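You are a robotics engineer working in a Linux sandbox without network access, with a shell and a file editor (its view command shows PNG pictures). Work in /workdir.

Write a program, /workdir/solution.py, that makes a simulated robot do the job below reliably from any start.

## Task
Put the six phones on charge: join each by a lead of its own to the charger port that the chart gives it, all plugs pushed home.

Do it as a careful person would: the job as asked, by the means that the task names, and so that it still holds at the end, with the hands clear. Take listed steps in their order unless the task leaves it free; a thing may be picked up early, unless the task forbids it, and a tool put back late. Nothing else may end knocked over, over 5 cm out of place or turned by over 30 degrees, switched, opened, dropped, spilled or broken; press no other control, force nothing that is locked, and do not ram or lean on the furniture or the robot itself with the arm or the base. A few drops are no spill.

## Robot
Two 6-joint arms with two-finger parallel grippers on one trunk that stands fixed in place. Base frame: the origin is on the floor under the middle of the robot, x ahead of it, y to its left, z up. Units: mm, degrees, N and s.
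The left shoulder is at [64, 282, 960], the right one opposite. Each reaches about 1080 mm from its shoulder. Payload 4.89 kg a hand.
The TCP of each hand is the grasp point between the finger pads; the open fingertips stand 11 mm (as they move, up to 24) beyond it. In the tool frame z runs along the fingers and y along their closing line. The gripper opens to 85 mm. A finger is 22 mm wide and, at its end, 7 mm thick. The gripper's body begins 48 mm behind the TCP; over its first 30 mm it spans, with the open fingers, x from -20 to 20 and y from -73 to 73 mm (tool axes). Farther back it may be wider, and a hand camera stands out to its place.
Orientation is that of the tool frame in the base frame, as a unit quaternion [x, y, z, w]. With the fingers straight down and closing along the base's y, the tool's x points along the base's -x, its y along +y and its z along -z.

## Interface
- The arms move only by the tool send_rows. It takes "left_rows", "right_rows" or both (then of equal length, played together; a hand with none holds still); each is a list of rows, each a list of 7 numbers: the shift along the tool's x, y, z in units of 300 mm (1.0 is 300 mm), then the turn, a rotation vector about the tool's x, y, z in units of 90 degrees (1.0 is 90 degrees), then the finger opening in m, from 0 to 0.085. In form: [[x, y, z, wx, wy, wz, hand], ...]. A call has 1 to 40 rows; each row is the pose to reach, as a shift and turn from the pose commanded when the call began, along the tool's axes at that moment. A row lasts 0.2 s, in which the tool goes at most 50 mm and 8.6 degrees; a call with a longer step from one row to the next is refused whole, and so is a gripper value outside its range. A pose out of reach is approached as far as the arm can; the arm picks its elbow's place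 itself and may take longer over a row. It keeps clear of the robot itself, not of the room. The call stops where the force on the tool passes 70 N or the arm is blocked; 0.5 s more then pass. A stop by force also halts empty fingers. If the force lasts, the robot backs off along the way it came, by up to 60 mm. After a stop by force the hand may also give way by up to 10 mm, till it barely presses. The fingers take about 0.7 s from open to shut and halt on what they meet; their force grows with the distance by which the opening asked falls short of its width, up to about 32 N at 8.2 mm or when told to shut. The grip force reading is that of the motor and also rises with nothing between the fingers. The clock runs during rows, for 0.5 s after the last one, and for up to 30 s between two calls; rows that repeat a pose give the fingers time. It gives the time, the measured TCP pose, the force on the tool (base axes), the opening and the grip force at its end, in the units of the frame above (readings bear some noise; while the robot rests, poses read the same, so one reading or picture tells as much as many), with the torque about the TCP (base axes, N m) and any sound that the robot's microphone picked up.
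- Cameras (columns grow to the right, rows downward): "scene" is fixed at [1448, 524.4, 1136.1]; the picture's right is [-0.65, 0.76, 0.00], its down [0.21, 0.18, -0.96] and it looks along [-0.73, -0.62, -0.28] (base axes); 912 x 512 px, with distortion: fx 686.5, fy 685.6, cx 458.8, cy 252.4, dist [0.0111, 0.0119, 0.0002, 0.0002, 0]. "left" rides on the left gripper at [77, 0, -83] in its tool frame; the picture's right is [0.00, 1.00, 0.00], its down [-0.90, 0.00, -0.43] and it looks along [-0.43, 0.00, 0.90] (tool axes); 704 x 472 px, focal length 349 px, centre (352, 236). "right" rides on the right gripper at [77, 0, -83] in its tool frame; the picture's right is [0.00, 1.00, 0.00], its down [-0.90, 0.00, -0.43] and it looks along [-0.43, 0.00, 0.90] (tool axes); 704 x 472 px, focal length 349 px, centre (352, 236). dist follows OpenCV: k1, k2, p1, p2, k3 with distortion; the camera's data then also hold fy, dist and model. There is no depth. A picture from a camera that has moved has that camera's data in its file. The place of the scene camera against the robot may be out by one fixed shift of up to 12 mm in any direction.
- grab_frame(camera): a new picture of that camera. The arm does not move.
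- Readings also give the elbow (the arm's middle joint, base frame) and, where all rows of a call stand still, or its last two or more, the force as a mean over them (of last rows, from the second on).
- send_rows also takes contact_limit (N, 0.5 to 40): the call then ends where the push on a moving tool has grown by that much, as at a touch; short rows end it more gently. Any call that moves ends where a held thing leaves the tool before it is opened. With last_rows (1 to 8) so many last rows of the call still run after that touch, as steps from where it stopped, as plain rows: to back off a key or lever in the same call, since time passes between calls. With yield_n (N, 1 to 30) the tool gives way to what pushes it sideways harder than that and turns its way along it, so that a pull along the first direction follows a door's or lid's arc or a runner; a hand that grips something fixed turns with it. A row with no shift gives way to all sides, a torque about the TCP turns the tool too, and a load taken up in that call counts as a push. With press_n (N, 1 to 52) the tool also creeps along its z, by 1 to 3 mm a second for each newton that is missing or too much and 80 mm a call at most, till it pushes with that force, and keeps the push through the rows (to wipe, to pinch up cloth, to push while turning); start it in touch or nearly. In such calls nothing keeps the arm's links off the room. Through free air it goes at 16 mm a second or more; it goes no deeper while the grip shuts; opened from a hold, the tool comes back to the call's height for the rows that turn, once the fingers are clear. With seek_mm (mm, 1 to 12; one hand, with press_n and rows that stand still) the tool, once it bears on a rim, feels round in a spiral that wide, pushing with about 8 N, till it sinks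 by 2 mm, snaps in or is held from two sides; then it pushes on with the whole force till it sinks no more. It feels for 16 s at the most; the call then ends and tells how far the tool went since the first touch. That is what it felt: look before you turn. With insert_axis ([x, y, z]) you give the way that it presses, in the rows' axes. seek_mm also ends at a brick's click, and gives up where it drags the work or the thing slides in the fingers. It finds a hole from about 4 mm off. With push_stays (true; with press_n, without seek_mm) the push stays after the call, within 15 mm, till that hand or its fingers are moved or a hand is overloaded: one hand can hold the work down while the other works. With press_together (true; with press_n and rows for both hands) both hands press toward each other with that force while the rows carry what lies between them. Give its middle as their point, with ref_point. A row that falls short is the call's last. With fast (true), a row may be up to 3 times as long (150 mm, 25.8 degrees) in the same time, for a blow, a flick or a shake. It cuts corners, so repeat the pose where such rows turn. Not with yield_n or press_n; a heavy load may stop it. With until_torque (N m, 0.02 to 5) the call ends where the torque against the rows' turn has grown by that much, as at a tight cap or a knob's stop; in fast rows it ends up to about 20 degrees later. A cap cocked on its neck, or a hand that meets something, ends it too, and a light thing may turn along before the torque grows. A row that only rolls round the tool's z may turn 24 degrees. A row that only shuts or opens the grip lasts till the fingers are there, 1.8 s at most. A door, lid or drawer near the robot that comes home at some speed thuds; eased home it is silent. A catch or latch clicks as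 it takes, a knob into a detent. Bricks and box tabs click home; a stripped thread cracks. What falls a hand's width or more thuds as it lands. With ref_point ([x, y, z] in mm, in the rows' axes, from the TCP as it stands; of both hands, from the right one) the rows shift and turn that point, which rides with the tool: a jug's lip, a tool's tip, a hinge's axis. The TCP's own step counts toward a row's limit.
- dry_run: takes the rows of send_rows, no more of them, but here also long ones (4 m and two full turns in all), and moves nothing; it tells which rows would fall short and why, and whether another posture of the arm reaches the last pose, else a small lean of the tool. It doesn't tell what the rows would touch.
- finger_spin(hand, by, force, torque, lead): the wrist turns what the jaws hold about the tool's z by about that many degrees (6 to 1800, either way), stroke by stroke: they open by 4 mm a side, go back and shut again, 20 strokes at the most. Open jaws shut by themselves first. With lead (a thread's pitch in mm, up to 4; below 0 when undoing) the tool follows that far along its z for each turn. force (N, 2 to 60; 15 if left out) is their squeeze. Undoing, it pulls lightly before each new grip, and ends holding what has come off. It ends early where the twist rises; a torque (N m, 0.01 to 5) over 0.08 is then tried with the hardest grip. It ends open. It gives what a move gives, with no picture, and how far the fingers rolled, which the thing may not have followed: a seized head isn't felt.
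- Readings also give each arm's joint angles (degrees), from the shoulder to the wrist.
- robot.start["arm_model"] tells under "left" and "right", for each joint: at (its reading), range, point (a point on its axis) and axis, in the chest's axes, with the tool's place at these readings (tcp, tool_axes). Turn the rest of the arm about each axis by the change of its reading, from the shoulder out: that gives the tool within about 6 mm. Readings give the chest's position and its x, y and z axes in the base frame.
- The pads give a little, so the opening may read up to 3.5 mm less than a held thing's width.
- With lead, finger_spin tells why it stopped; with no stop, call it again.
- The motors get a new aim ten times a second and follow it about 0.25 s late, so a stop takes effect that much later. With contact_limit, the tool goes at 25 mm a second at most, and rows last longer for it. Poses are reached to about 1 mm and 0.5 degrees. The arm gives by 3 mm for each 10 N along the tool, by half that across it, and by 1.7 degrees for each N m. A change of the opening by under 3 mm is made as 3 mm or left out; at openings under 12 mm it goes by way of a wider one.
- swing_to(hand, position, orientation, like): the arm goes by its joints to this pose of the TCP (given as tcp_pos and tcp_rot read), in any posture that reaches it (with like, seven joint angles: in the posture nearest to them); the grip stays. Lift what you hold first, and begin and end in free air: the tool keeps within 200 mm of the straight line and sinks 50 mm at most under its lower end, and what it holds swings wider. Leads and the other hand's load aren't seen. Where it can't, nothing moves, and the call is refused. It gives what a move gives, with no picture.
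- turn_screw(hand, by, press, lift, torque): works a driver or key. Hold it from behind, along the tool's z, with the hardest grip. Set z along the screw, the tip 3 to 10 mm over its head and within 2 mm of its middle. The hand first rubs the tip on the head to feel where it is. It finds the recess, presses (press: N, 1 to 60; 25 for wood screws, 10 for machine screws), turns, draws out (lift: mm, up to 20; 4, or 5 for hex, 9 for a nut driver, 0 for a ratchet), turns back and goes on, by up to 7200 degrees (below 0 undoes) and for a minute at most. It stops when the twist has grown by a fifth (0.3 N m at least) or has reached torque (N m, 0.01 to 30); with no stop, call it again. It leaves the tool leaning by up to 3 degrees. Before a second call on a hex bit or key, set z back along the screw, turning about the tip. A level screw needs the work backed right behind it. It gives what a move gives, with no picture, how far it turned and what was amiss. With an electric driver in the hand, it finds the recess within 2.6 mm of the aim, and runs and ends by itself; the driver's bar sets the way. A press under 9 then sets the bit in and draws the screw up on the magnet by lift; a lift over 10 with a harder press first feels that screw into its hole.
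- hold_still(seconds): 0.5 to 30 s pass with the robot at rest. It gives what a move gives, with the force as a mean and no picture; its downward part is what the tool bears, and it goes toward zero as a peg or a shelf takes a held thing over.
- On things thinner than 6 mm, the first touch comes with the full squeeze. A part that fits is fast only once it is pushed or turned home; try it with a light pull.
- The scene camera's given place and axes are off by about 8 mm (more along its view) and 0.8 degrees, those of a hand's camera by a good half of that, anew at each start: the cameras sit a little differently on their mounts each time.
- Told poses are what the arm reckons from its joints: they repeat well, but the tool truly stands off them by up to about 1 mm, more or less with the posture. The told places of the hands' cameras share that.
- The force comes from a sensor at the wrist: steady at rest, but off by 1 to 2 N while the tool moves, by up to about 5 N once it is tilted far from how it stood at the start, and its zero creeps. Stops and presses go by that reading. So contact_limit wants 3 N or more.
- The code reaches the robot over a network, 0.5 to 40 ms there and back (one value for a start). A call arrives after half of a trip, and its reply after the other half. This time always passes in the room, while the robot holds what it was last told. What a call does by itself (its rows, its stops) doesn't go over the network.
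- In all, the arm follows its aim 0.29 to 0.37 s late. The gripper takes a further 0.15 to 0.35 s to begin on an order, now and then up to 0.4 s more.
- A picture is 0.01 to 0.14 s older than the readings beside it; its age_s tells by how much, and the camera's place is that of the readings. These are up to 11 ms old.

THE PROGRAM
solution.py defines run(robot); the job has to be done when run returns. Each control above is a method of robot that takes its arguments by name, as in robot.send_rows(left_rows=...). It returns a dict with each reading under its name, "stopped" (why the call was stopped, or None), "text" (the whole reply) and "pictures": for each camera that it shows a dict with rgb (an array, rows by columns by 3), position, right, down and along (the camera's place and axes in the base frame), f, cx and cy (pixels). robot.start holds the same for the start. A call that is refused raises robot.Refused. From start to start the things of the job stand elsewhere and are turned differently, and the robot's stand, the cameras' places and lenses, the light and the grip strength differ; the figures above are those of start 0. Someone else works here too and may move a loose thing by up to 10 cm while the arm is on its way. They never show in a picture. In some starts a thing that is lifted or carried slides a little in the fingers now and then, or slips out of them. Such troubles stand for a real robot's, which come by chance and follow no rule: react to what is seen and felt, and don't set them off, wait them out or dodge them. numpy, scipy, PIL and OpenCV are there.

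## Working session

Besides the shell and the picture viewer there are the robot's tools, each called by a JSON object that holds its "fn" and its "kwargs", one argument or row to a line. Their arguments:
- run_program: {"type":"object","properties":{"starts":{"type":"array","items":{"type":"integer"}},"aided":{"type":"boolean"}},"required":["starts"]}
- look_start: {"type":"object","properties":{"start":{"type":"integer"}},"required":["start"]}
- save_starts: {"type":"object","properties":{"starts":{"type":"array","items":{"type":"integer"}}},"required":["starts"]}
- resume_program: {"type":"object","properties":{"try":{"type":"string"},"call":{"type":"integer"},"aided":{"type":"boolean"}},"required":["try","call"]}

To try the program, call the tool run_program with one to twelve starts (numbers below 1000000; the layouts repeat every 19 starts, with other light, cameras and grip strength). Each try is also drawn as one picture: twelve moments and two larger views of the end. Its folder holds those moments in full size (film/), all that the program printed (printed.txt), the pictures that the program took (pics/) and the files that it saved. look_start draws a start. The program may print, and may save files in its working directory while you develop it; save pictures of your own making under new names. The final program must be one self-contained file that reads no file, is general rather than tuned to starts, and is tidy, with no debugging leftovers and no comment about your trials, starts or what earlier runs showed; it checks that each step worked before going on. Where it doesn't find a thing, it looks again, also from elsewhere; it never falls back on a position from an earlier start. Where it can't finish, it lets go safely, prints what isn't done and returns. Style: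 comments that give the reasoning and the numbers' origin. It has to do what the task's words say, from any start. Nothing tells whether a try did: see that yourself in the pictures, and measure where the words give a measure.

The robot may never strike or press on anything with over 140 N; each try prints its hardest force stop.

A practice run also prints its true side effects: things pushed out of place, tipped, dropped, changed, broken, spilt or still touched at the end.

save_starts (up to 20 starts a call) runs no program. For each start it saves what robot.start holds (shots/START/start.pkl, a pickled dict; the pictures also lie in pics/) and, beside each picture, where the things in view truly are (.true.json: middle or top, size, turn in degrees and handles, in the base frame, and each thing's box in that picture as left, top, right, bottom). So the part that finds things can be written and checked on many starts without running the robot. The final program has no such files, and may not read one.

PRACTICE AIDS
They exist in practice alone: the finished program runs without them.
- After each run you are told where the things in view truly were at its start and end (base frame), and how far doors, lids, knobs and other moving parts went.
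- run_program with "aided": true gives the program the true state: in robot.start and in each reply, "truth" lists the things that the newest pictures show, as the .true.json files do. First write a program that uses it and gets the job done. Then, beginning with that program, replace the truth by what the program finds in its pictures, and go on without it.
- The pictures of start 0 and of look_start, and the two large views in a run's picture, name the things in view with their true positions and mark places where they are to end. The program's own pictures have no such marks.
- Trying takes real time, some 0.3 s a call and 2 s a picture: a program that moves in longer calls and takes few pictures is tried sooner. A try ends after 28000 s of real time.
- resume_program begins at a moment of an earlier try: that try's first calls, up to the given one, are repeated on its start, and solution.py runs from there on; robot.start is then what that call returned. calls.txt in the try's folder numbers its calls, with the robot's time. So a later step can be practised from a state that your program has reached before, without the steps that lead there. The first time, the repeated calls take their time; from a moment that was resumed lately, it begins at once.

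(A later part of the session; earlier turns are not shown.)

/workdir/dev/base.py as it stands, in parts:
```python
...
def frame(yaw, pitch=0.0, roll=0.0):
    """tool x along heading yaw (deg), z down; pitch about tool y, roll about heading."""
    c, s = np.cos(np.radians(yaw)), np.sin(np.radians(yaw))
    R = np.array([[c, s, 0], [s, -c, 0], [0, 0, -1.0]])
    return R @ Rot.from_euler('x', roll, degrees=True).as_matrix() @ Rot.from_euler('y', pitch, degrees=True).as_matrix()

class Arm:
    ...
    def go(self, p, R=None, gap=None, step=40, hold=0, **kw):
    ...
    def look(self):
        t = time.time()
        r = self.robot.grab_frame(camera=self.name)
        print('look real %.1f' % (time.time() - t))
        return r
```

```bash
cd /workdir && cat > dev/mont.py <<'EOF'
import sys,cv2,numpy as np
def mont(files,out,cols=2,scale=1.0,crop=None):
    ims=[]
    for f in files:
        im=cv2.imread(f)
        if crop: im=im[crop[1]:crop[3],crop[0]:crop[2]]
        im=cv2.resize(im,None,fx=scale,fy=scale,interpolation=cv2.INTER_CUBIC if scale>1 else cv2.INTER_AREA)
        cv2.putText(im,f.split('/')[-1][:-4],(5,18),0,0.55,(0,255,255),1)
        ims.append(im)
    h=max(i.shape[0] for i in ims);w=max(i.shape[1] for i in ims)
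    ims=[cv2.copyMakeBorder(i,0,h-i.shape[0],0,w-i.shape[1],0) for i in ims]
    while len(ims)%cols: ims.append(np.zeros_like(ims[0]))
    cv2.imwrite(out,np.vstack([np.hstack(ims[k:k+cols]) for k in range(0,len(ims),cols)]),[cv2.IMWRITE_JPEG_QUALITY,92])
if __name__=='__main__':
    import argparse
    a=argparse.ArgumentParser();a.add_argument('files',nargs='+');a.add_argument('-o',default='tmp/m.jpg');a.add_argument('-c',type=int,default=2);a.add_argument('-s',type=float,default=1);a.add_argument('--crop',type=int,nargs=4)
    a=a.parse_args();mont(a.files,a.o,a.c,a.s,a.crop)
EOF
cd runs/002_start0/pics; python3 /workdir/dev/mont.py 002_right.png 004_right.png 007_right.png 009_right.png 011_right.png 013_right.png -o /workdir/tmp/m.jpg; python3 /workdir/dev/mont.py 016_right.png 019_right.png 021_right.png 026_right.png -o /workdir/tmp/m2.jpg; cat 009_right.json
```

```text
{"position": [719.1, 48.2, 834.7], "right": [1.0, -0.0018, -0.0017], "down": [0.0003, -0.568, 0.823], "along": [-0.0024, -0.823, -0.568], "f": 348.8, "cx": 352.0, "cy": 236.0, "age_s": 0.034}
```

View /workdir/tmp/m.jpg

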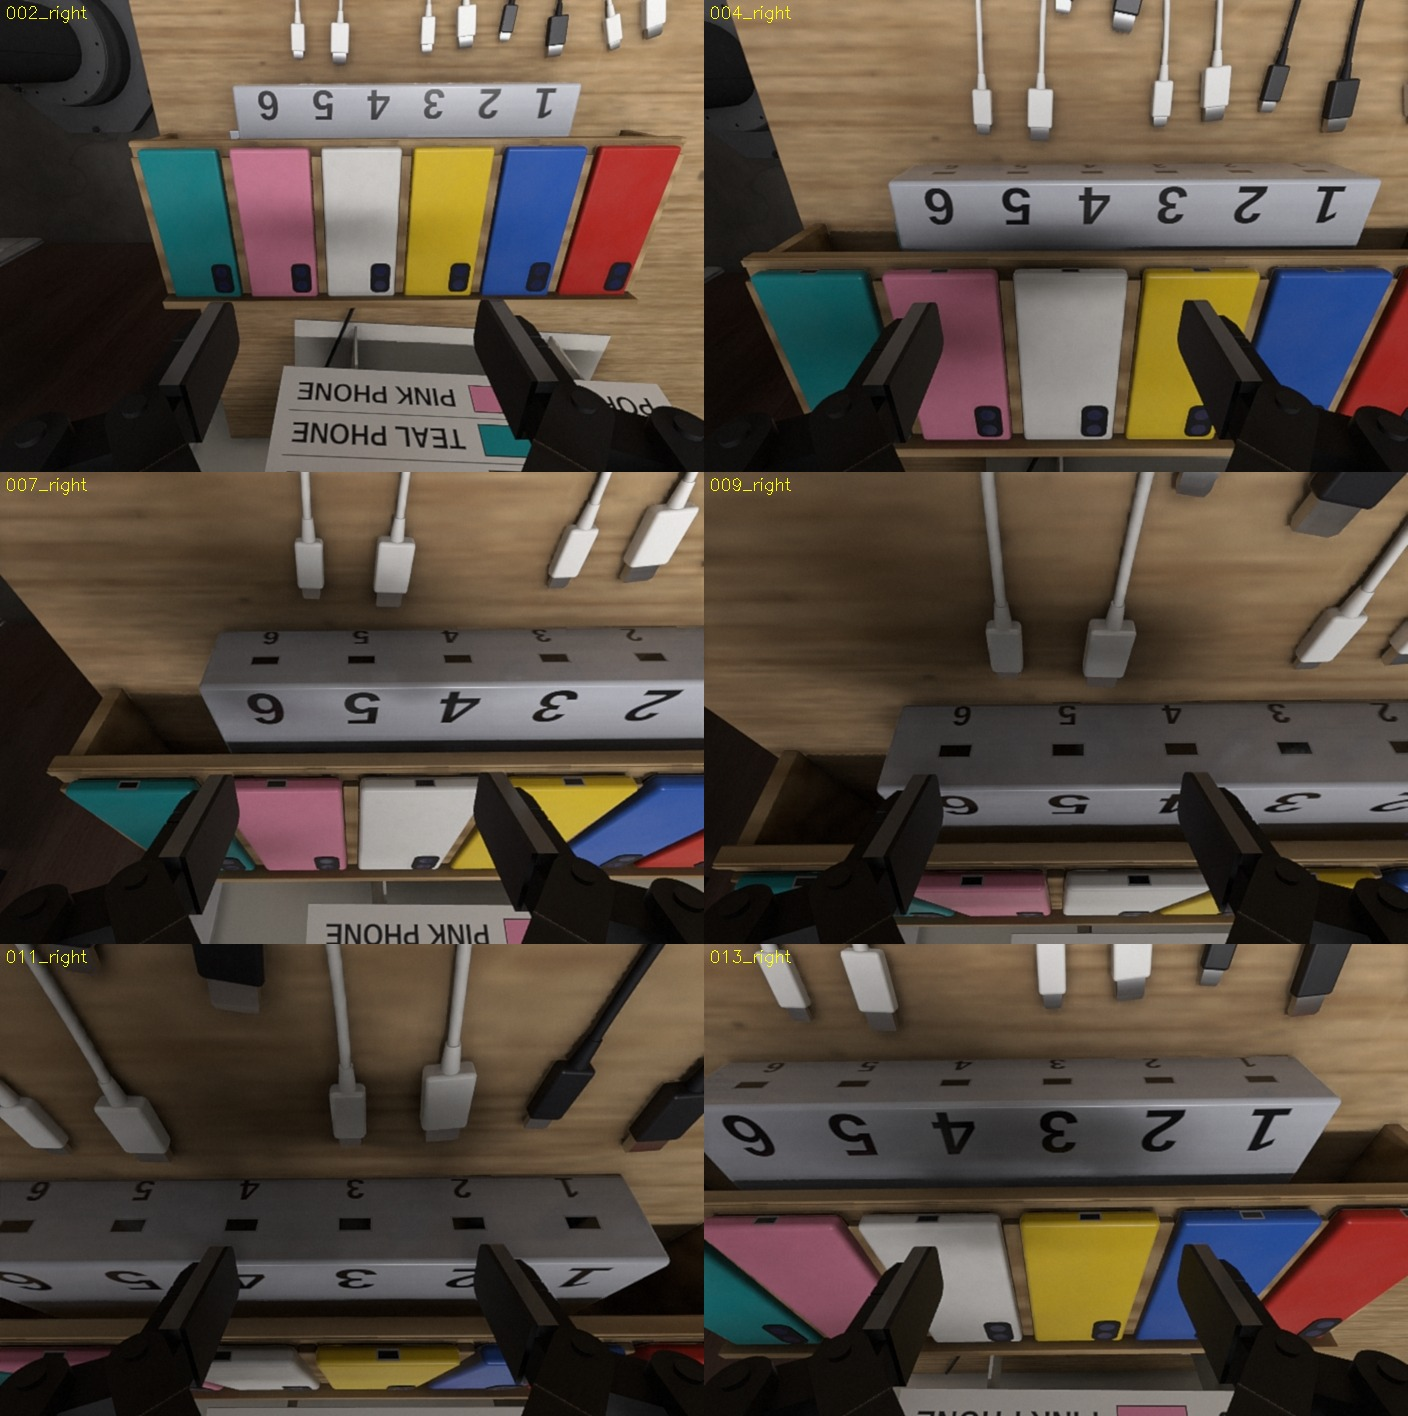

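View /workdir/tmp/m2.jpg

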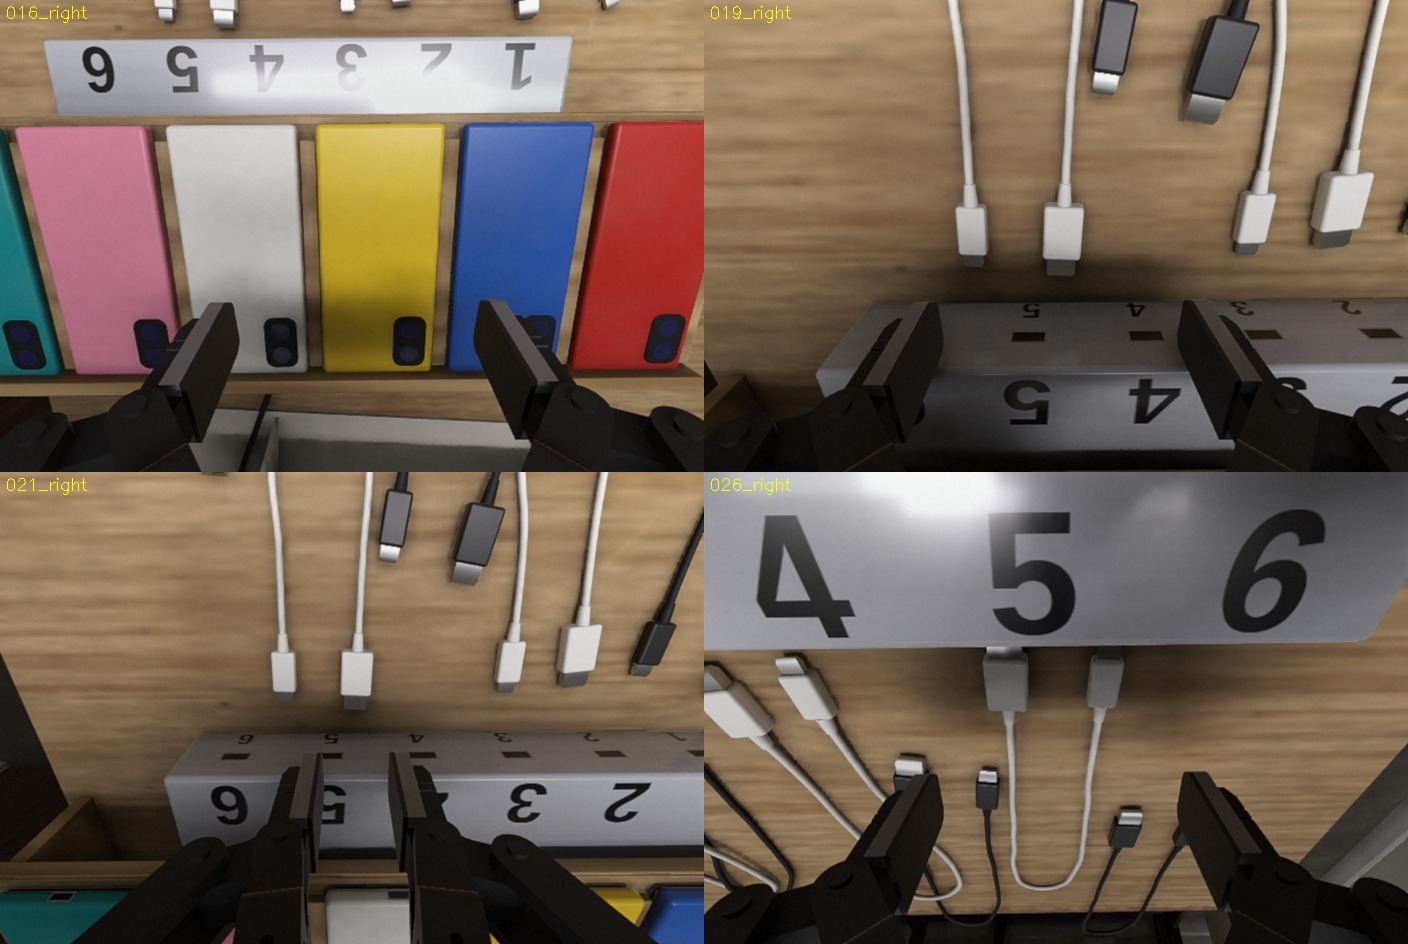

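```bash
cd /workdir && cat > dev/tri.py <<'EOF'
import json,numpy as np
def cam(f):
    c=json.load(open(f)); return c
def ray(c,u,v):
    d=np.array(c['along'])+np.array(c['right'])*(u-c['cx'])/c['f']+np.array(c['down'])*(v-c['cy'])/c.get('fy',c['f'])
    return np.array(c['position']),d/np.linalg.norm(d)
def tri(obs):
    A=np.zeros((3,3));b=np.zeros(3);rs=[]
    for c,u,v in obs:
        o,d=ray(c,u,v);M=np.eye(3)-np.outer(d,d);A+=M;b+=M@o;rs.append((o,M))
    p=np.linalg.solve(A,b)
    return p.round(1),[round(float(np.linalg.norm(M@(p-o))),1) for o,M in rs]
def onz(c,u,v,z):
    o,d=ray(c,u,v);return (o+d*(z-o[2])/d[2]).round(1)
EOF
python3 - <<'EOF'
import sys;sys.path.insert(0,'dev')
from tri import *
C=lambda n:cam(f'runs/002_start0/pics/{n:03d}_right.json')
print('port6',tri([(C(7),265,188),(C(9),251,278),(C(11),15,282),(C(13),46,140),(C(21),235,284)]))
print('port5',tri([(C(7),361,188),(C(9),364,277),(C(11),128,281),(C(13),148,139),(C(19),324,336)]))
print('port4',tri([(C(7),457,187),(C(9),477,276),(C(11),241,281),(C(13),251,138),(C(19),441,335)]))
print('port2',tri([(C(7),651,185),(C(11),469,279),(C(13),455,136),(C(19),676,333)]))
print('port1',tri([(C(11),583,278),(C(13),558,135),(C(4),612,170)]))
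print('pink',tri([(C(7),276,312),(C(9),267,408),(C(13),62,276),(C(4),234,270)]))
print('white',tri([(C(7),425,311),(C(9),435,407),(C(4),366,269)]))
print('teal',tri([(C(7),128,313),(C(21),61,425),(C(4),101,271)]))
print('yellow',tri([(C(7),573,309),(C(11),387,410),(C(13),386,273)]))
print('blue',tri([(C(4),631,268),(C(13),548,270)]))
print('charger corner6 top',tri([(C(7),201,215),(C(19),113,372),(C(4),186,182),(C(2),234,87),(C(16),45,41),(C(21),164,306)]))
print('charger corner1 top',tri([(C(11),668,314),(C(13),636,156),(C(4),677,179),(C(2),580,85),(C(16),572,38)]))
print('white back cam',tri([(C(2),380,277),(C(4),390,421),(C(16),281,341),(C(7),425,390)]))
print('white front corners',tri([(C(2),323,149),(C(4),310,274),(C(16),167,126)]),tri([(C(2),401,149),(C(4),424,273),(C(16),296,125)]))
print('white back corners',tri([(C(2),397,295),(C(4),408,440),(C(16),308,372)]))
print('shelf front left',tri([(C(2),130,143),(C(4),38,259),(C(7),49,299)]))
print('red', onz(C(2),598,147,812),onz(C(2),679,147,812))
print('wide plug', tri([(C(7),394,93),(C(9),406,178),(C(19),360,232),(C(21),357,201),(C(4),337,108)]))
EOF
```

```text
port6 (array([676.5, -82.5, 766.3]), [0.6, 0.4, 1.1, 1.1, 2.1])
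port5 (array([723.8, -82.7, 765.5]), [0.9, 0.1, 1.2, 1.0, 2.8])
port4 (array([771.5, -82.7, 765. ]), [0.8, 0.2, 1.5, 1.0, 2.8])
port2 (array([867.2, -82. , 764.6]), [0.6, 1.3, 1.2, 2.7])
port1 (array([913.4, -80.4, 766.5]), [0.6, 1.4, 1.3])
pink (array([ 679.5, -130.2,  808.8]), [0.6, 0.3, 1.4, 1.4])
white (array([ 756.6, -127.8,  809. ]), [0.9, 0.7, 0.4])
teal (array([ 603. , -129. ,  809.6]), [0.9, 1.7, 1.0])
yellow (array([ 834.9, -130.8,  808.1]), [0.7, 0.5, 0.2])
blue (array([ 908. , -124.5,  811.6]), [0.5, 0.5])
charger corner6 top (array([647.2, -84.9, 779.7]), [2.2, 1.1, 0.6, 1.1, 0.5, 1.1])
charger corner1 top (array([942.1, -82.9, 780.8]), [1.1, 1.3, 1.8, 1.6, 0.5])
white back cam (array([ 776.2, -254.5,  812.7]), [1.2, 0.6, 1.0, 0.5])
white front corners (array([ 723.7, -131.6,  808.4]), [0.9, 0.3, 0.6]) (array([ 790. , -131.3,  807.7]), [1.6, 0.9, 0.8])
white back corners (array([ 792.2, -276.8,  811.4]), [1.4, 1.0, 0.7])
shelf front left (array([ 558.9, -127.7,  802.2]), [1.3, 1.9, 0.9])
red [ 950.4 -129.7  812. ] [1016.7 -129.6  812. ]
wide plug (array([738.3, -44.5, 744.5]), [1.0, 0.4, 1.3, 0.6, 0.7])
```

```bash
cd /workdir && cat > dev/stations.py <<'EOF'
import pickle,json,numpy as np,cv2,sys
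sys.path.insert(0,'dev')
out={}
for i in range(19):
    s=pickle.load(open(f'shots/{i}/start.pkl','rb'));c=s['pictures']['scene']
    # orthophoto at z=812
    xs=np.arange(400,1250,1.0);ys=np.arange(-500,200,1.0)
    X,Y=np.meshgrid(xs,ys);P=np.stack([X,Y,np.full_like(X,811)],-1)-c['position']
    z=P@c['along'];u=(P@c['right'])/z;v=(P@c['down'])/z
    r2=u*u+v*v;d=c.get('dist',np.zeros(5));k=1+d[0]*r2+d[1]*r2*r2
    o=cv2.remap(c['rgb'],(u*k*c['f']+c['cx']).astype('f4'),(v*k*c.get('fy',c['f'])+c['cy']).astype('f4'),1)
    h=cv2.cvtColor(o,cv2.COLOR_RGB2HSV)
    res={}
    for n,m in dict(red=((h[...,0]<6)|(h[...,0]>174))&(h[...,1]>170)&(h[...,2]>100),teal=(abs(h[...,0].astype(int)-89)<10)&(h[...,1]>130)&(h[...,2]>60)).items():
        N,lab,st,ce=cv2.connectedComponentsWithStats(m.astype('u1'))
        ks=[k for k in range(1,N) if st[k,4]>4000]
        k=max(ks,key=lambda k:ce[k][1]);res[n]=ce[k]+[400,-500]
    d=res['red']-res['teal'];yaw=np.degrees(np.arctan2(d[1],d[0]));u=d/np.linalg.norm(d);n=np.array([-u[1],u[0]])
    red=res['red']+n*70;teal=res['teal']+n*70
    pl=[t for t in json.load(open(f'shots/{i}/pics/000_scene.true.json'))['things'] if 'plug' in t['name']]
    far=max(pl,key=lambda t:np.hypot(t['centre'][0]-60,t['centre'][1]+420))
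    dr=lambda p:np.hypot(p[0]-60,p[1]+420);dl=lambda p:np.hypot(p[0]-60,p[1]-420)
    tcp=red+n*18
    print(i,'red',red.round(),'len %.0f yaw %.1f'%(np.linalg.norm(d),yaw),'dR %.0f dL %.0f'%(dr(tcp),dl(tcp)),'perp R %.0f L %.0f'%((tcp-[60,-420])@u,(tcp-[60,420])@u),'| far plug',far['centre'],far['yaw'],'dR %.0f dL %.0f'%(dr(far['centre']),dl(far['centre'])))
    out[i]=dict(red=red,yaw=yaw,plugs=pl)
pickle.dump(out,open('tmp/stations.pkl','wb'))
EOF
python3 dev/stations.py
```

```text
0 red [ 975. -156.] len 421 yaw 1.8 dR 957 dL 1072 perp R 923 L 897 | far plug [1016.0, -26.0, 744.0] -160.0 dR 1034 dL 1055Traceback (most recent call last):
  File "/workdir/dev/stations.py", line 17, in <module>
    k=max(ks,key=lambda k:ce[k][1]);res[n]=ce[k]+[400,-500]
ValueError: max() iterable argument is empty
```

```bash
cd /workdir && cat > dev/e2.py <<'EOF'
def run(robot):
    L, Rr = Arm(robot, 'left'), Arm(robot, 'right')
    Rr.go([600, -200, 1080], frame(135))
    Rr.go([780, -120, 1040], frame(90)); Rr.look()
    Rr.go([780, 0, 1000], frame(90, 10)); Rr.look()
    Rr.go([780, -60, 880], frame(90, -20)); Rr.look()
EOF
cat dev/base.py dev/e2.py > solution.py
```

```text
(no output)
```

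{"fn": "run_program", "kwargs": {
  "starts": [1,2,3,4,5,6,7,8,9]
}}

```text
start 1: the program ran to its end; ended at 7 s after 7 calls; force stops 0; side effects: none; picture: runs/003_start1/film.png
truly, at the start (base frame, mm): white charging lead middle [968.0, 90.0, 743.0]; wide white plug middle [1025.0, -8.0, 744.0], turned -162.0 degrees; small white plug middle [982.0, -22.0, 743.0], turned -164.0 degrees; black charging lead middle [977.0, 25.0, 743.0]; wide black plug middle [981.0, -89.0, 744.0], turned 170.0 degrees; small black plug middle [944.0, -81.0, 743.0], turned 179.0 degrees; white charging lead middle [866.0, 73.0, 743.0]; wide white plug middle [854.0, -34.0, 744.0], turned 161.0 degrees; small white plug middle [809.0, -30.0, 743.0], turned 152.0 degrees; black charging lead middle [838.0, 22.0, 742.0]; wide black plug middle [798.0, -77.0, 744.0], turned 147.0 degrees; small black plug middle [761.0, -66.0, 743.0], turned 151.0 degrees; white charging lead middle [689.0, 49.0, 742.0]; wide white plug middle [719.0, -60.0, 744.0], turned -174.0 degrees; small white plug middle [681.0, -63.0, 743.0], turned -174.0 degrees; black charging lead middle [613.0, 19.0, 742.0]
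truly, at the end (base frame, mm): white charging lead middle [968.0, 90.0, 743.0]; wide white plug middle [1025.0, -8.0, 744.0], turned -162.0 degrees; small white plug middle [982.0, -22.0, 743.0], turned -164.0 degrees; black charging lead middle [977.0, 25.0, 743.0]; wide black plug middle [981.0, -89.0, 744.0], turned 170.0 degrees; small black plug middle [944.0, -81.0, 743.0], turned 179.0 degrees; white charging lead middle [866.0, 73.0, 743.0]; wide white plug middle [854.0, -34.0, 744.0], turned 161.0 degrees; small white plug middle [809.0, -30.0, 743.0], turned 152.0 degrees; black charging lead middle [838.0, 22.0, 742.0]; wide black plug middle [798.0, -77.0, 744.0], turned 147.0 degrees; small black plug middle [761.0, -66.0, 743.0], turned 151.0 degrees; white charging lead middle [689.0, 49.0, 742.0]; wide white plug middle [719.0, -60.0, 744.0], turned -174.0 degrees; small white plug middle [681.0, -63.0, 743.0], turned -174.0 degrees; black charging lead middle [613.0, 19.0, 742.0]
right go [ 600 -200 1080] -> [ 600.3 -199.9 1079.7] F [0.2, -0.3, 0.6] gap 85.2 None [] clock 1.9 real 1.2
right go [ 780 -120 1040] -> [ 779.6 -119.8 1039.8] F [0.1, -0.1, 0.0] gap 85.2 None [] clock 3.9 real 1.0
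look real 0.7
right go [ 780    0 1000] -> [7.7970e+02 6.0000e-01 1.0005e+03] F [0.4, 0.3, 0.0] gap 85.2 None [] clock 5.4 real 0.8
look real 1.2
right go [780 -60 880] -> [780.2 -60.1 881.1] F [0.2, -1.3, 0.8] gap 85.2 None [] clock 6.8 real 0.8
look real 0.7

start 2: the program ran to its end; ended at 7 s after 7 calls; force stops 0; side effects: none; picture: runs/003_start2/film.png
truly, at the start (base frame, mm): white charging lead middle [1011.0, 48.0, 742.0]; wide white plug middle [1017.0, -64.0, 744.0], turned 173.0 degrees; small white plug middle [980.0, -60.0, 743.0], turned 173.0 degrees; black charging lead middle [830.0, 67.0, 742.0]; wide black plug middle [912.0, -10.0, 744.0], turned -143.0 degrees; small black plug middle [882.0, -33.0, 743.0], turned -143.0 degrees; white charging lead middle [857.0, 26.0, 745.0]; wide white plug middle [862.0, -85.0, 744.0], turned 173.0 degrees; small white plug middle [824.0, -80.0, 743.0], turned 173.0 degrees; black charging lead middle [778.0, 78.0, 743.0]; wide black plug middle [772.0, -35.0, 744.0], turned 168.0 degrees; small black plug middle [735.0, -27.0, 743.0], turned 168.0 degrees; white charging lead middle [681.0, 23.0, 742.0]; wide white plug middle [706.0, -87.0, 744.0], turned -177.0 degrees; small white plug middle [668.0, -89.0, 743.0], turned -177.0 degrees; black charging lead middle [592.0, 49.0, 742.0]
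truly, at the end (base frame, mm): white charging lead middle [1011.0, 48.0, 742.0]; wide white plug middle [1017.0, -64.0, 744.0], turned 173.0 degrees; small white plug middle [980.0, -60.0, 743.0], turned 173.0 degrees; black charging lead middle [830.0, 67.0, 742.0]; wide black plug middle [912.0, -10.0, 744.0], turned -143.0 degrees; small black plug middle [882.0, -33.0, 743.0], turned -143.0 degrees; white charging lead middle [857.0, 26.0, 745.0]; wide white plug middle [862.0, -85.0, 744.0], turned 173.0 degrees; small white plug middle [824.0, -80.0, 743.0], turned 173.0 degrees; black charging lead middle [778.0, 78.0, 743.0]; wide black plug middle [772.0, -35.0, 744.0], turned 168.0 degrees; small black plug middle [735.0, -27.0, 743.0], turned 168.0 degrees; white charging lead middle [681.0, 23.0, 742.0]; wide white plug middle [706.0, -87.0, 744.0], turned -177.0 degrees; small white plug middle [668.0, -89.0, 743.0], turned -177.0 degrees; black charging lead middle [592.0, 49.0, 742.0]
right go [ 600 -200 1080] -> [ 599.8 -200.3 1079.7] F [-0.2, 0.0, 0.2] gap 85.2 None [] clock 1.9 real 1.1
right go [ 780 -120 1040] -> [ 779.7 -119.8 1040.4] F [-0.5, 0.2, 0.1] gap 85.2 None [] clock 3.7 real 1.1
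look real 0.7
right go [ 780    0 1000] -> [7.797e+02 4.000e-01 9.998e+02] F [-0.3, -0.5, 1.2] gap 85.2 None [] clock 5.1 real 0.8
look real 1.2
right go [780 -60 880] -> [779.4 -60.1 880.6] F [0.2, -0.1, -0.7] gap 85.2 None [] clock 6.5 real 0.7
look real 0.6

start 3: the program ran to its end; ended at 7 s after 7 calls; force stops 0; side effects: none; picture: runs/003_start3/film.png
truly, at the start (base frame, mm): white charging lead middle [967.0, 76.0, 743.0]; wide white plug middle [1035.0, -13.0, 744.0], turned -155.0 degrees; small white plug middle [1001.0, -32.0, 743.0], turned -153.0 degrees; black charging lead middle [953.0, 125.0, 743.0]; wide black plug middle [927.0, 4.0, 744.0], turned 158.0 degrees; small black plug middle [891.0, 45.0, 743.0], turned 167.0 degrees; white charging lead middle [830.0, 113.0, 742.0]; wide white plug middle [845.0, 1.0, 744.0], turned 178.0 degrees; small white plug middle [807.0, 3.0, 743.0], turned 178.0 degrees; black charging lead middle [737.0, 84.0, 742.0]; wide black plug middle [773.0, -23.0, 744.0], turned -171.0 degrees; small black plug middle [736.0, -28.0, 743.0], turned -171.0 degrees; white charging lead middle [669.0, 100.0, 742.0]; wide white plug middle [700.0, -8.0, 744.0], turned -174.0 degrees; small white plug middle [662.0, -12.0, 743.0], turned -174.0 degrees; black charging lead middle [570.0, 140.0, 741.0]
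truly, at the end (base frame, mm): white charging lead middle [967.0, 76.0, 743.0]; wide white plug middle [1035.0, -13.0, 744.0], turned -155.0 degrees; small white plug middle [1001.0, -32.0, 743.0], turned -153.0 degrees; black charging lead middle [953.0, 125.0, 743.0]; wide black plug middle [927.0, 4.0, 744.0], turned 158.0 degrees; small black plug middle [891.0, 45.0, 743.0], turned 167.0 degrees; white charging lead middle [830.0, 113.0, 742.0]; wide white plug middle [845.0, 1.0, 744.0], turned 178.0 degrees; small white plug middle [807.0, 3.0, 743.0], turned 178.0 degrees; black charging lead middle [737.0, 84.0, 742.0]; wide black plug middle [773.0, -23.0, 744.0], turned -171.0 degrees; small black plug middle [736.0, -28.0, 743.0], turned -171.0 degrees; white charging lead middle [669.0, 100.0, 742.0]; wide white plug middle [700.0, -8.0, 744.0], turned -174.0 degrees; small white plug middle [662.0, -12.0, 743.0], turned -174.0 degrees; black charging lead middle [570.0, 140.0, 741.0]
right go [ 600 -200 1080] -> [ 600.  -200.1 1080. ] F [0.0, -0.3, -0.6] gap 85.1 None [] clock 1.9 real 2.8
right go [ 780 -120 1040] -> [ 779.1 -119.3 1039.9] F [-0.4, 0.4, -0.3] gap 85.1 None [] clock 3.8 real 1.7
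look real 1.1
right go [ 780    0 1000] -> [7.796e+02 3.000e-01 9.999e+02] F [-0.4, -0.3, 0.6] gap 85.1 None [] clock 5.4 real 1.2
look real 4.4
right go [780 -60 880] -> [780.3 -60.3 880.8] F [0.7, 0.3, 0.4] gap 85.1 None [] clock 6.9 real 1.1
look real 1.0

start 4: the program ran to its end; ended at 7 s after 7 calls; force stops 0; side effects: none; picture: runs/003_start4/film.png
truly, at the start (base frame, mm): white charging lead middle [1032.0, -73.0, 742.0]; wide white plug middle [1059.0, -183.0, 744.0], turned -176.0 degrees; small white plug middle [1021.0, -185.0, 743.0], turned -176.0 degrees; black charging lead middle [953.0, 16.0, 742.0]; wide black plug middle [909.0, -88.0, 744.0], turned 147.0 degrees; small black plug middle [877.0, -67.0, 743.0], turned 147.0 degrees; white charging lead middle [805.0, -17.0, 742.0]; wide white plug middle [847.0, -119.0, 744.0], turned -171.0 degrees; small white plug middle [814.0, -132.0, 743.0], turned -172.0 degrees; black charging lead middle [763.0, -13.0, 743.0]; wide black plug middle [767.0, -127.0, 744.0], turned 178.0 degrees; small black plug middle [732.0, -118.0, 743.0], turned 169.0 degrees; white charging lead middle [688.0, -25.0, 742.0]; wide white plug middle [690.0, -138.0, 744.0], turned 172.0 degrees; small white plug middle [653.0, -132.0, 743.0], turned 172.0 degrees; black charging lead middle [563.0, 26.0, 742.0]
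truly, at the end (base frame, mm): white charging lead middle [1032.0, -73.0, 742.0]; wide white plug middle [1059.0, -183.0, 744.0], turned -176.0 degrees; small white plug middle [1021.0, -185.0, 743.0], turned -176.0 degrees; black charging lead middle [953.0, 16.0, 742.0]; wide black plug middle [909.0, -88.0, 744.0], turned 147.0 degrees; small black plug middle [877.0, -67.0, 743.0], turned 147.0 degrees; white charging lead middle [805.0, -17.0, 742.0]; wide white plug middle [847.0, -119.0, 744.0], turned -171.0 degrees; small white plug middle [814.0, -132.0, 743.0], turned -172.0 degrees; black charging lead middle [763.0, -13.0, 743.0]; wide black plug middle [767.0, -127.0, 744.0], turned 178.0 degrees; small black plug middle [732.0, -118.0, 743.0], turned 169.0 degrees; white charging lead middle [688.0, -25.0, 742.0]; wide white plug middle [690.0, -138.0, 744.0], turned 172.0 degrees; small white plug middle [653.0, -132.0, 743.0], turned 172.0 degrees; black charging lead middle [563.0, 26.0, 742.0]
right go [ 600 -200 1080] -> [ 599.9 -200.1 1080. ] F [-0.5, 0.7, -0.1] gap 85.2 None [] clock 1.9 real 1.3
right go [ 780 -120 1040] -> [ 779.7 -119.9 1040.4] F [-0.4, -0.2, 0.1] gap 85.2 None [] clock 3.9 real 1.4
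look real 4.3
right go [ 780    0 1000] -> [779.9   0.  999.7] F [-0.9, -0.2, 0.5] gap 85.2 None [] clock 5.4 real 1.1
look real 2.4
right go [780 -60 880] -> [779.7 -59.8 880.5] F [-1.9, 1.2, -0.2] gap 85.2 None [] clock 7.0 real 1.0
look real 0.7

start 5: the program ran to its end; ended at 7 s after 7 calls; force stops 0; side effects: none; picture: runs/003_start5/film.png
truly, at the start (base frame, mm): white charging lead middle [947.0, 153.0, 742.0]; wide white plug middle [958.0, 41.0, 744.0], turned 176.0 degrees; small white plug middle [920.0, 44.0, 743.0], turned 176.0 degrees; black charging lead middle [876.0, 76.0, 746.0]; wide black plug middle [937.0, -16.0, 744.0], turned -156.0 degrees; small black plug middle [903.0, -31.0, 743.0], turned -156.0 degrees; white charging lead middle [869.0, 92.0, 742.0]; wide white plug middle [863.0, -20.0, 744.0], turned 167.0 degrees; small white plug middle [826.0, -12.0, 743.0], turned 167.0 degrees; black charging lead middle [742.0, 102.0, 743.0]; wide black plug middle [777.0, -10.0, 744.0], turned -167.0 degrees; small black plug middle [739.0, -4.0, 743.0], turned -168.0 degrees; white charging lead middle [690.0, 122.0, 742.0]; wide white plug middle [691.0, 19.0, 744.0], turned 164.0 degrees; small white plug middle [657.0, 6.0, 743.0], turned 172.0 degrees; black charging lead middle [607.0, 77.0, 742.0]
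truly, at the end (base frame, mm): white charging lead middle [947.0, 153.0, 742.0]; wide white plug middle [958.0, 41.0, 744.0], turned 176.0 degrees; small white plug middle [920.0, 44.0, 743.0], turned 176.0 degrees; black charging lead middle [876.0, 76.0, 746.0]; wide black plug middle [937.0, -16.0, 744.0], turned -156.0 degrees; small black plug middle [903.0, -31.0, 743.0], turned -156.0 degrees; white charging lead middle [869.0, 92.0, 742.0]; wide white plug middle [863.0, -20.0, 744.0], turned 167.0 degrees; small white plug middle [826.0, -12.0, 743.0], turned 167.0 degrees; black charging lead middle [742.0, 102.0, 743.0]; wide black plug middle [777.0, -10.0, 744.0], turned -167.0 degrees; small black plug middle [739.0, -4.0, 743.0], turned -168.0 degrees; white charging lead middle [690.0, 122.0, 742.0]; wide white plug middle [691.0, 19.0, 744.0], turned 164.0 degrees; small white plug middle [657.0, 6.0, 743.0], turned 172.0 degrees; black charging lead middle [607.0, 77.0, 742.0]
right go [ 600 -200 1080] -> [ 599.7 -199.8 1079.7] F [0.2, -0.4, -0.1] gap 85.0 None [] clock 1.9 real 1.0
right go [ 780 -120 1040] -> [ 779.7 -120.4 1039.7] F [-0.6, 0.1, 0.0] gap 85.0 None [] clock 3.9 real 1.1
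look real 0.7
right go [ 780    0 1000] -> [ 7.8010e+02 -1.0000e-01  1.0007e+03] F [-1.1, 0.5, 0.2] gap 85.0 None [] clock 5.6 real 1.0
look real 1.0
right go [780 -60 880] -> [780.2 -60.1 880.2] F [0.7, -0.9, 0.4] gap 85.0 None [] clock 7.0 real 0.9
look real 0.6

start 6: the program ran to its end; ended at 7 s after 7 calls; force stops 0; side effects: none; picture: runs/003_start6/film.png
truly, at the start (base frame, mm): white charging lead middle [935.0, 124.0, 741.0]; wide white plug middle [956.0, 13.0, 744.0], turned -179.0 degrees; small white plug middle [918.0, 13.0, 743.0], turned -179.0 degrees; black charging lead middle [939.0, 30.0, 743.0]; wide black plug middle [946.0, -81.0, 744.0], turned 176.0 degrees; small black plug middle [908.0, -78.0, 743.0], turned 176.0 degrees; white charging lead middle [827.0, 74.0, 742.0]; wide white plug middle [836.0, -39.0, 744.0], turned 175.0 degrees; small white plug middle [798.0, -35.0, 743.0], turned 175.0 degrees; black charging lead middle [752.0, 21.0, 742.0]; wide black plug middle [782.0, -88.0, 744.0], turned -175.0 degrees; small black plug middle [744.0, -91.0, 743.0], turned -175.0 degrees; white charging lead middle [667.0, 73.0, 742.0]; wide white plug middle [713.0, -33.0, 744.0], turned -164.0 degrees; small white plug middle [674.0, -36.0, 743.0], turned -169.0 degrees; black charging lead middle [603.0, 123.0, 742.0]
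truly, at the end (base frame, mm): white charging lead middle [935.0, 124.0, 741.0]; wide white plug middle [956.0, 13.0, 744.0], turned -179.0 degrees; small white plug middle [918.0, 13.0, 743.0], turned -179.0 degrees; black charging lead middle [939.0, 30.0, 743.0]; wide black plug middle [946.0, -81.0, 744.0], turned 176.0 degrees; small black plug middle [908.0, -78.0, 743.0], turned 176.0 degrees; white charging lead middle [827.0, 74.0, 742.0]; wide white plug middle [836.0, -39.0, 744.0], turned 175.0 degrees; small white plug middle [798.0, -35.0, 743.0], turned 175.0 degrees; black charging lead middle [752.0, 21.0, 742.0]; wide black plug middle [782.0, -88.0, 744.0], turned -175.0 degrees; small black plug middle [744.0, -91.0, 743.0], turned -175.0 degrees; white charging lead middle [667.0, 73.0, 742.0]; wide white plug middle [713.0, -33.0, 744.0], turned -164.0 degrees; small white plug middle [674.0, -36.0, 743.0], turned -169.0 degrees; black charging lead middle [603.0, 123.0, 742.0]
right go [ 600 -200 1080] -> [ 599.6 -199.4 1080. ] F [0.1, 0.2, 0.5] gap 85.0 None [] clock 1.9 real 1.2
right go [ 780 -120 1040] -> [ 778.9 -119.2 1040.6] F [0.0, -0.1, 1.2] gap 85.0 None [] clock 3.7 real 1.2
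look real 1.3
right go [ 780    0 1000] -> [7.797e+02 3.000e-01 9.996e+02] F [0.3, 0.1, 1.0] gap 85.0 None [] clock 5.1 real 0.6
look real 1.3
right go [780 -60 880] -> [779.7 -59.7 879.8] F [0.6, -1.4, -0.3] gap 85.0 None [] clock 6.5 real 0.9
look real 0.6

start 7: the program ran to its end; ended at 7 s after 7 calls; force stops 0; side effects: none; picture: runs/003_start7/film.png
truly, at the start (base frame, mm): white charging lead middle [1023.0, 164.0, 742.0]; wide white plug middle [992.0, 55.0, 744.0], turned 154.0 degrees; small white plug middle [958.0, 72.0, 743.0], turned 154.0 degrees; black charging lead middle [912.0, 112.0, 742.0]; wide black plug middle [940.0, 2.0, 744.0], turned -175.0 degrees; small black plug middle [902.0, -1.0, 743.0], turned -175.0 degrees; white charging lead middle [853.0, 97.0, 742.0]; wide white plug middle [866.0, -15.0, 744.0], turned 177.0 degrees; small white plug middle [828.0, -13.0, 743.0], turned 177.0 degrees; black charging lead middle [739.0, 81.0, 742.0]; wide black plug middle [782.0, -24.0, 744.0], turned -168.0 degrees; small black plug middle [745.0, -32.0, 743.0], turned -168.0 degrees; white charging lead middle [656.0, 129.0, 742.0]; wide white plug middle [690.0, 21.0, 744.0], turned -172.0 degrees; small white plug middle [652.0, 16.0, 743.0], turned -172.0 degrees; black charging lead middle [593.0, 97.0, 742.0]
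truly, at the end (base frame, mm): white charging lead middle [1023.0, 164.0, 742.0]; wide white plug middle [992.0, 55.0, 744.0], turned 154.0 degrees; small white plug middle [958.0, 72.0, 743.0], turned 154.0 degrees; black charging lead middle [912.0, 112.0, 742.0]; wide black plug middle [940.0, 2.0, 744.0], turned -175.0 degrees; small black plug middle [902.0, -1.0, 743.0], turned -175.0 degrees; white charging lead middle [853.0, 97.0, 742.0]; wide white plug middle [866.0, -15.0, 744.0], turned 177.0 degrees; small white plug middle [828.0, -13.0, 743.0], turned 177.0 degrees; black charging lead middle [739.0, 81.0, 742.0]; wide black plug middle [782.0, -24.0, 744.0], turned -168.0 degrees; small black plug middle [745.0, -32.0, 743.0], turned -168.0 degrees; white charging lead middle [656.0, 129.0, 742.0]; wide white plug middle [690.0, 21.0, 744.0], turned -172.0 degrees; small white plug middle [652.0, 16.0, 743.0], turned -172.0 degrees; black charging lead middle [593.0, 97.0, 742.0]
right go [ 600 -200 1080] -> [ 600.3 -200.3 1079.9] F [0.4, -0.2, 0.0] gap 85.2 None [] clock 1.9 real 1.6
right go [ 780 -120 1040] -> [ 779.9 -119.5 1040.2] F [-0.1, 0.1, -0.1] gap 85.2 None [] clock 3.9 real 1.9
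look real 3.3
right go [ 780    0 1000] -> [7.798e+02 3.000e-01 9.998e+02] F [0.1, -0.1, 0.0] gap 85.2 None [] clock 5.4 real 1.3
look real 2.3
right go [780 -60 880] -> [780.4 -59.5 880.5] F [-0.3, 0.3, 0.1] gap 85.2 None [] clock 6.9 real 0.9
look real 0.8

start 8: the program ran to its end; ended at 7 s after 7 calls; force stops 0; side effects: none; picture: runs/003_start8/film.png
truly, at the start (base frame, mm): white charging lead middle [1009.0, 63.0, 742.0]; wide white plug middle [1014.0, -49.0, 744.0], turned 173.0 degrees; small white plug middle [976.0, -44.0, 743.0], turned 173.0 degrees; black charging lead middle [867.0, 116.0, 743.0]; wide black plug middle [934.0, 25.0, 744.0], turned -155.0 degrees; small black plug middle [900.0, 8.0, 744.0], turned -152.0 degrees; white charging lead middle [880.0, 108.0, 744.0]; wide white plug middle [836.0, 6.0, 744.0], turned 154.0 degrees; small white plug middle [804.0, 25.0, 743.0], turned 146.0 degrees; black charging lead middle [775.0, 91.0, 742.0]; wide black plug middle [785.0, -25.0, 744.0], turned -176.0 degrees; small black plug middle [765.0, -13.0, 743.0], turned -172.0 degrees; white charging lead middle [716.0, 96.0, 743.0]; wide white plug middle [709.0, -16.0, 744.0], turned 170.0 degrees; small white plug middle [673.0, -9.0, 743.0], turned 164.0 degrees; black charging lead middle [668.0, 109.0, 742.0]
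truly, at the end (base frame, mm): white charging lead middle [1009.0, 63.0, 742.0]; wide white plug middle [1014.0, -49.0, 744.0], turned 173.0 degrees; small white plug middle [976.0, -44.0, 743.0], turned 173.0 degrees; black charging lead middle [867.0, 116.0, 743.0]; wide black plug middle [934.0, 25.0, 744.0], turned -155.0 degrees; small black plug middle [900.0, 8.0, 744.0], turned -152.0 degrees; white charging lead middle [880.0, 108.0, 744.0]; wide white plug middle [836.0, 6.0, 744.0], turned 154.0 degrees; small white plug middle [804.0, 25.0, 743.0], turned 146.0 degrees; black charging lead middle [775.0, 91.0, 742.0]; wide black plug middle [785.0, -25.0, 744.0], turned -176.0 degrees; small black plug middle [765.0, -13.0, 743.0], turned -172.0 degrees; white charging lead middle [716.0, 96.0, 743.0]; wide white plug middle [709.0, -16.0, 744.0], turned 170.0 degrees; small white plug middle [673.0, -9.0, 743.0], turned 164.0 degrees; black charging lead middle [668.0, 109.0, 742.0]
right go [ 600 -200 1080] -> [ 599.8 -200.4 1079.5] F [-0.2, 0.1, -0.1] gap 85.3 None [] clock 1.9 real 1.7
right go [ 780 -120 1040] -> [ 779.6 -119.7 1040. ] F [0.0, 0.0, -0.1] gap 85.3 None [] clock 3.8 real 1.9
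look real 1.6
right go [ 780    0 1000] -> [7.7950e+02 6.0000e-01 1.0002e+03] F [0.0, -0.1, 0.0] gap 85.3 None [] clock 5.3 real 1.3
look real 2.7
right go [780 -60 880] -> [780.  -60.5 881. ] F [-0.7, -0.5, 0.3] gap 85.3 None [] clock 6.8 real 0.9
look real 0.8

start 9: the program ran to its end; ended at 7 s after 7 calls; force stops 0; side effects: none; picture: runs/003_start9/film.png
truly, at the start (base frame, mm): white charging lead middle [1034.0, 58.0, 742.0]; wide white plug middle [1049.0, -54.0, 744.0], turned 178.0 degrees; small white plug middle [1011.0, -53.0, 743.0], turned 178.0 degrees; black charging lead middle [837.0, 131.0, 742.0]; wide black plug middle [874.0, 24.0, 744.0], turned -171.0 degrees; small black plug middle [836.0, 18.0, 743.0], turned -171.0 degrees; white charging lead middle [828.0, 80.0, 743.0]; wide white plug middle [844.0, -30.0, 744.0], turned -178.0 degrees; small white plug middle [806.0, -31.0, 743.0], turned -178.0 degrees; black charging lead middle [750.0, 90.0, 742.0]; wide black plug middle [769.0, -21.0, 744.0], turned -180.0 degrees; small black plug middle [731.0, -21.0, 743.0], turned -180.0 degrees; white charging lead middle [664.0, 137.0, 742.0]; wide white plug middle [701.0, 30.0, 744.0], turned -171.0 degrees; small white plug middle [663.0, 24.0, 743.0], turned -171.0 degrees; black charging lead middle [580.0, 106.0, 742.0]
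truly, at the end (base frame, mm): white charging lead middle [1034.0, 58.0, 742.0]; wide white plug middle [1049.0, -54.0, 744.0], turned 178.0 degrees; small white plug middle [1011.0, -53.0, 743.0], turned 178.0 degrees; black charging lead middle [837.0, 131.0, 742.0]; wide black plug middle [874.0, 24.0, 744.0], turned -171.0 degrees; small black plug middle [836.0, 18.0, 743.0], turned -171.0 degrees; white charging lead middle [828.0, 80.0, 743.0]; wide white plug middle [844.0, -30.0, 744.0], turned -178.0 degrees; small white plug middle [806.0, -31.0, 743.0], turned -178.0 degrees; black charging lead middle [750.0, 90.0, 742.0]; wide black plug middle [769.0, -21.0, 744.0], turned -180.0 degrees; small black plug middle [731.0, -21.0, 743.0], turned -180.0 degrees; white charging lead middle [664.0, 137.0, 742.0]; wide white plug middle [701.0, 30.0, 744.0], turned -171.0 degrees; small white plug middle [663.0, 24.0, 743.0], turned -171.0 degrees; black charging lead middle [580.0, 106.0, 742.0]
right go [ 600 -200 1080] -> [ 599.4 -199.7 1079.8] F [-0.2, -0.8, -0.4] gap 85.3 None [] clock 1.9 real 1.2
right go [ 780 -120 1040] -> [ 780.  -119.9 1040.3] F [-0.9, 0.0, 0.3] gap 85.3 None [] clock 3.8 real 1.2
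look real 0.6
right go [ 780    0 1000] -> [7.8000e+02 3.0000e-01 1.0004e+03] F [-1.0, -0.5, -0.9] gap 85.3 None [] clock 5.3 real 0.8
look real 1.0
right go [780 -60 880] -> [780.1 -59.6 880.5] F [0.7, -1.4, 1.8] gap 85.3 None [] clock 6.8 real 0.7
look real 0.6
```

```bash
cd /workdir && python3 dev/mont.py runs/003_start{1,2,3,4,5,6,7,8,9}/pics/003_right.png -c 3 -s 0.8 -o tmp/m.jpg; ls runs/003_start1/pics; python3 - <<'EOF'
import json,numpy as np,cv2,sys,glob
sys.path.insert(0,'dev')
from tri import *
for i in range(1,10):
    f=f'runs/003_start{i}/pics/003_right'
    c=cam(f+'.json');im=cv2.imread(f+'.png')
    xs=np.arange(400,1250,1.0);ys=np.arange(-500,200,1.0)
    X,Y=np.meshgrid(xs,ys);P=np.stack([X,Y,np.full_like(X,811)],-1)-c['position']
    z=P@c['along'];u=(P@c['right'])/z;v=(P@c['down'])/z
    o=cv2.remap(im,(u*c['f']+c['cx']).astype('f4'),(v*c['f']+c['cy']).astype('f4'),1)
    h=cv2.cvtColor(o,cv2.COLOR_BGR2HSV);res={}
    for n,m in dict(red=((h[...,0]<6)|(h[...,0]>174))&(h[...,1]>150)&(h[...,2]>70),teal=(abs(h[...,0].astype(int)-89)<10)&(h[...,1]>130)&(h[...,2]>40)).items():
        N,lab,st,ce=cv2.connectedComponentsWithStats(m.astype('u1'))
        k=1+np.argmax(st[1:,4]);pts=np.argwhere(lab==k)[:,::-1];res[n]=np.array(cv2.minAreaRect(pts.astype('f4'))[0])+[400,-500]
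    d=res['red']-res['teal'];yaw=np.degrees(np.arctan2(d[1],d[0]));u=d/np.linalg.norm(d);n=np.array([-u[1],u[0]])
    red=res['red']+n*72;tcp=red+n*18
    dr=lambda p:np.hypot(p[0]-60,p[1]+420);dl=lambda p:np.hypot(p[0]-60,p[1]-420)
    print(i,'red',red.round(),'len %.0f yaw %.1f'%(np.linalg.norm(d),yaw),'dR %.0f dL %.0f'%(dr(tcp),dl(tcp)),'perp R %.0f L %.0f'%((tcp-[60,-420])@u,(tcp-[60,420])@u))
for i in range(19):
    pl=[t for t in json.load(open(f'shots/{i}/pics/000_scene.true.json'))['things'] if 'plug' in t['name']]
    print(i,[(t['centre'][0],t['centre'][1],t['yaw'],round(dr(t['centre'])),round(dl(t['centre']))) for t in pl[:3]])
EOF
```

```text
000_left.json
000_left.png
000_right.json
000_right.png
000_scene.json
000_scene.png
003_right.json
003_right.png
006_right.json
006_right.png
008_right.json
008_right.png
1 red [ 988. -175.] len 387 yaw -2.0 dR 965 dL 1093 perp R 919 L 948
2 red [ 990. -172.] len 386 yaw -1.5 dR 968 dL 1093 perp R 924 L 945
3 red [ 988. -127.] len 386 yaw 0.3 dR 978 dL 1068 perp R 929 L 925
4 red [ 992. -216.] len 382 yaw -2.7 dR 959 dL 1119 perp R 922 L 961
5 red [ 998. -138.] len 394 yaw -0.6 dR 985 dL 1082 perp R 935 L 944
6 red [ 994. -181.] len 403 yaw -0.5 dR 969 dL 1101 perp R 932 L 939
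7 red [ 989. -131.] len 394 yaw -0.7 dR 978 dL 1071 perp R 925 L 935
8 red [ 996. -124.] len 391 yaw -0.4 dR 987 dL 1073 perp R 933 L 940
9 red [ 993. -129.] len 392 yaw -0.5 dR 983 dL 1073 perp R 930 L 938
0 [(1016.0, -26.0, -160.0, 1034, 1055), (985.0, -38.0, -156.0, 1001, 1032), (933.0, -40.0, -174.0, 952, 987)]
1 [(1025.0, -8.0, -162.0, 1049, 1056), (982.0, -22.0, -164.0, 1004, 1022), (981.0, -89.0, 170.0, 979, 1052)]
2 [(1017.0, -64.0, 173.0, 1021, 1072), (980.0, -60.0, 173.0, 988, 1038), (912.0, -10.0, -143.0, 946, 954)]
3 [(1035.0, -13.0, -155.0, 1057, 1067), (1001.0, -32.0, -153.0, 1018, 1044), (927.0, 4.0, 158.0, 965, 962)]
4 [(1059.0, -183.0, -176.0, 1027, 1167), (1021.0, -185.0, -176.0, 989, 1136), (909.0, -88.0, 147.0, 912, 989)]
5 [(958.0, 41.0, 176.0, 1009, 975), (920.0, 44.0, 176.0, 977, 939), (937.0, -16.0, -156.0, 966, 979)]
6 [(956.0, 13.0, -179.0, 995, 984), (918.0, 13.0, -179.0, 961, 950), (946.0, -81.0, 176.0, 949, 1018)]
7 [(992.0, 55.0, 154.0, 1046, 1001), (958.0, 72.0, 154.0, 1024, 963), (940.0, 2.0, -175.0, 976, 974)]
8 [(1014.0, -49.0, 173.0, 1024, 1063), (976.0, -44.0, 173.0, 990, 1027), (934.0, 25.0, -155.0, 981, 959)]
9 [(1049.0, -54.0, 178.0, 1055, 1097), (1011.0, -53.0, 178.0, 1019, 1062), (874.0, 24.0, -171.0, 927, 905)]
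10 [(1015.0, -23.0, -178.0, 1034, 1053), (977.0, -24.0, -178.0, 999, 1019), (927.0, -34.0, -165.0, 949, 979)]
11 [(1016.0, -5.0, 173.0, 1042, 1046), (978.0, 0.0, 173.0, 1010, 1010), (937.0, 5.0, -167.0, 975, 970)]
12 [(1008.0, 32.0, -150.0, 1050, 1024), (975.0, 13.0, -150.0, 1012, 1001), (924.0, -3.0, -155.0, 959, 962)]
13 [(1012.0, -65.0, 168.0, 1016, 1068), (974.0, -57.0, 168.0, 983, 1031), (876.0, 21.0, 168.0, 928, 908)]
14 [(1009.0, 2.0, 167.0, 1039, 1037), (972.0, 11.0, 167.0, 1009, 1000), (922.0, -5.0, -178.0, 957, 961)]
15 [(1011.0, 50.0, -166.0, 1061, 1020), (974.0, 41.0, -166.0, 1024, 989), (908.0, 33.0, -163.0, 961, 932)]
16 [(1018.0, -21.0, -176.0, 1038, 1055), (981.0, -24.0, -176.0, 1003, 1022), (947.0, -37.0, 175.0, 966, 998)]
17 [(996.0, 13.0, 152.0, 1031, 1021), (963.0, 31.0, 152.0, 1009, 983), (874.0, 17.0, 179.0, 924, 908)]
18 [(1036.0, -53.0, 180.0, 1043, 1085), (997.0, -53.0, 180.0, 1006, 1050), (911.0, 51.0, -163.0, 973, 928)]
```

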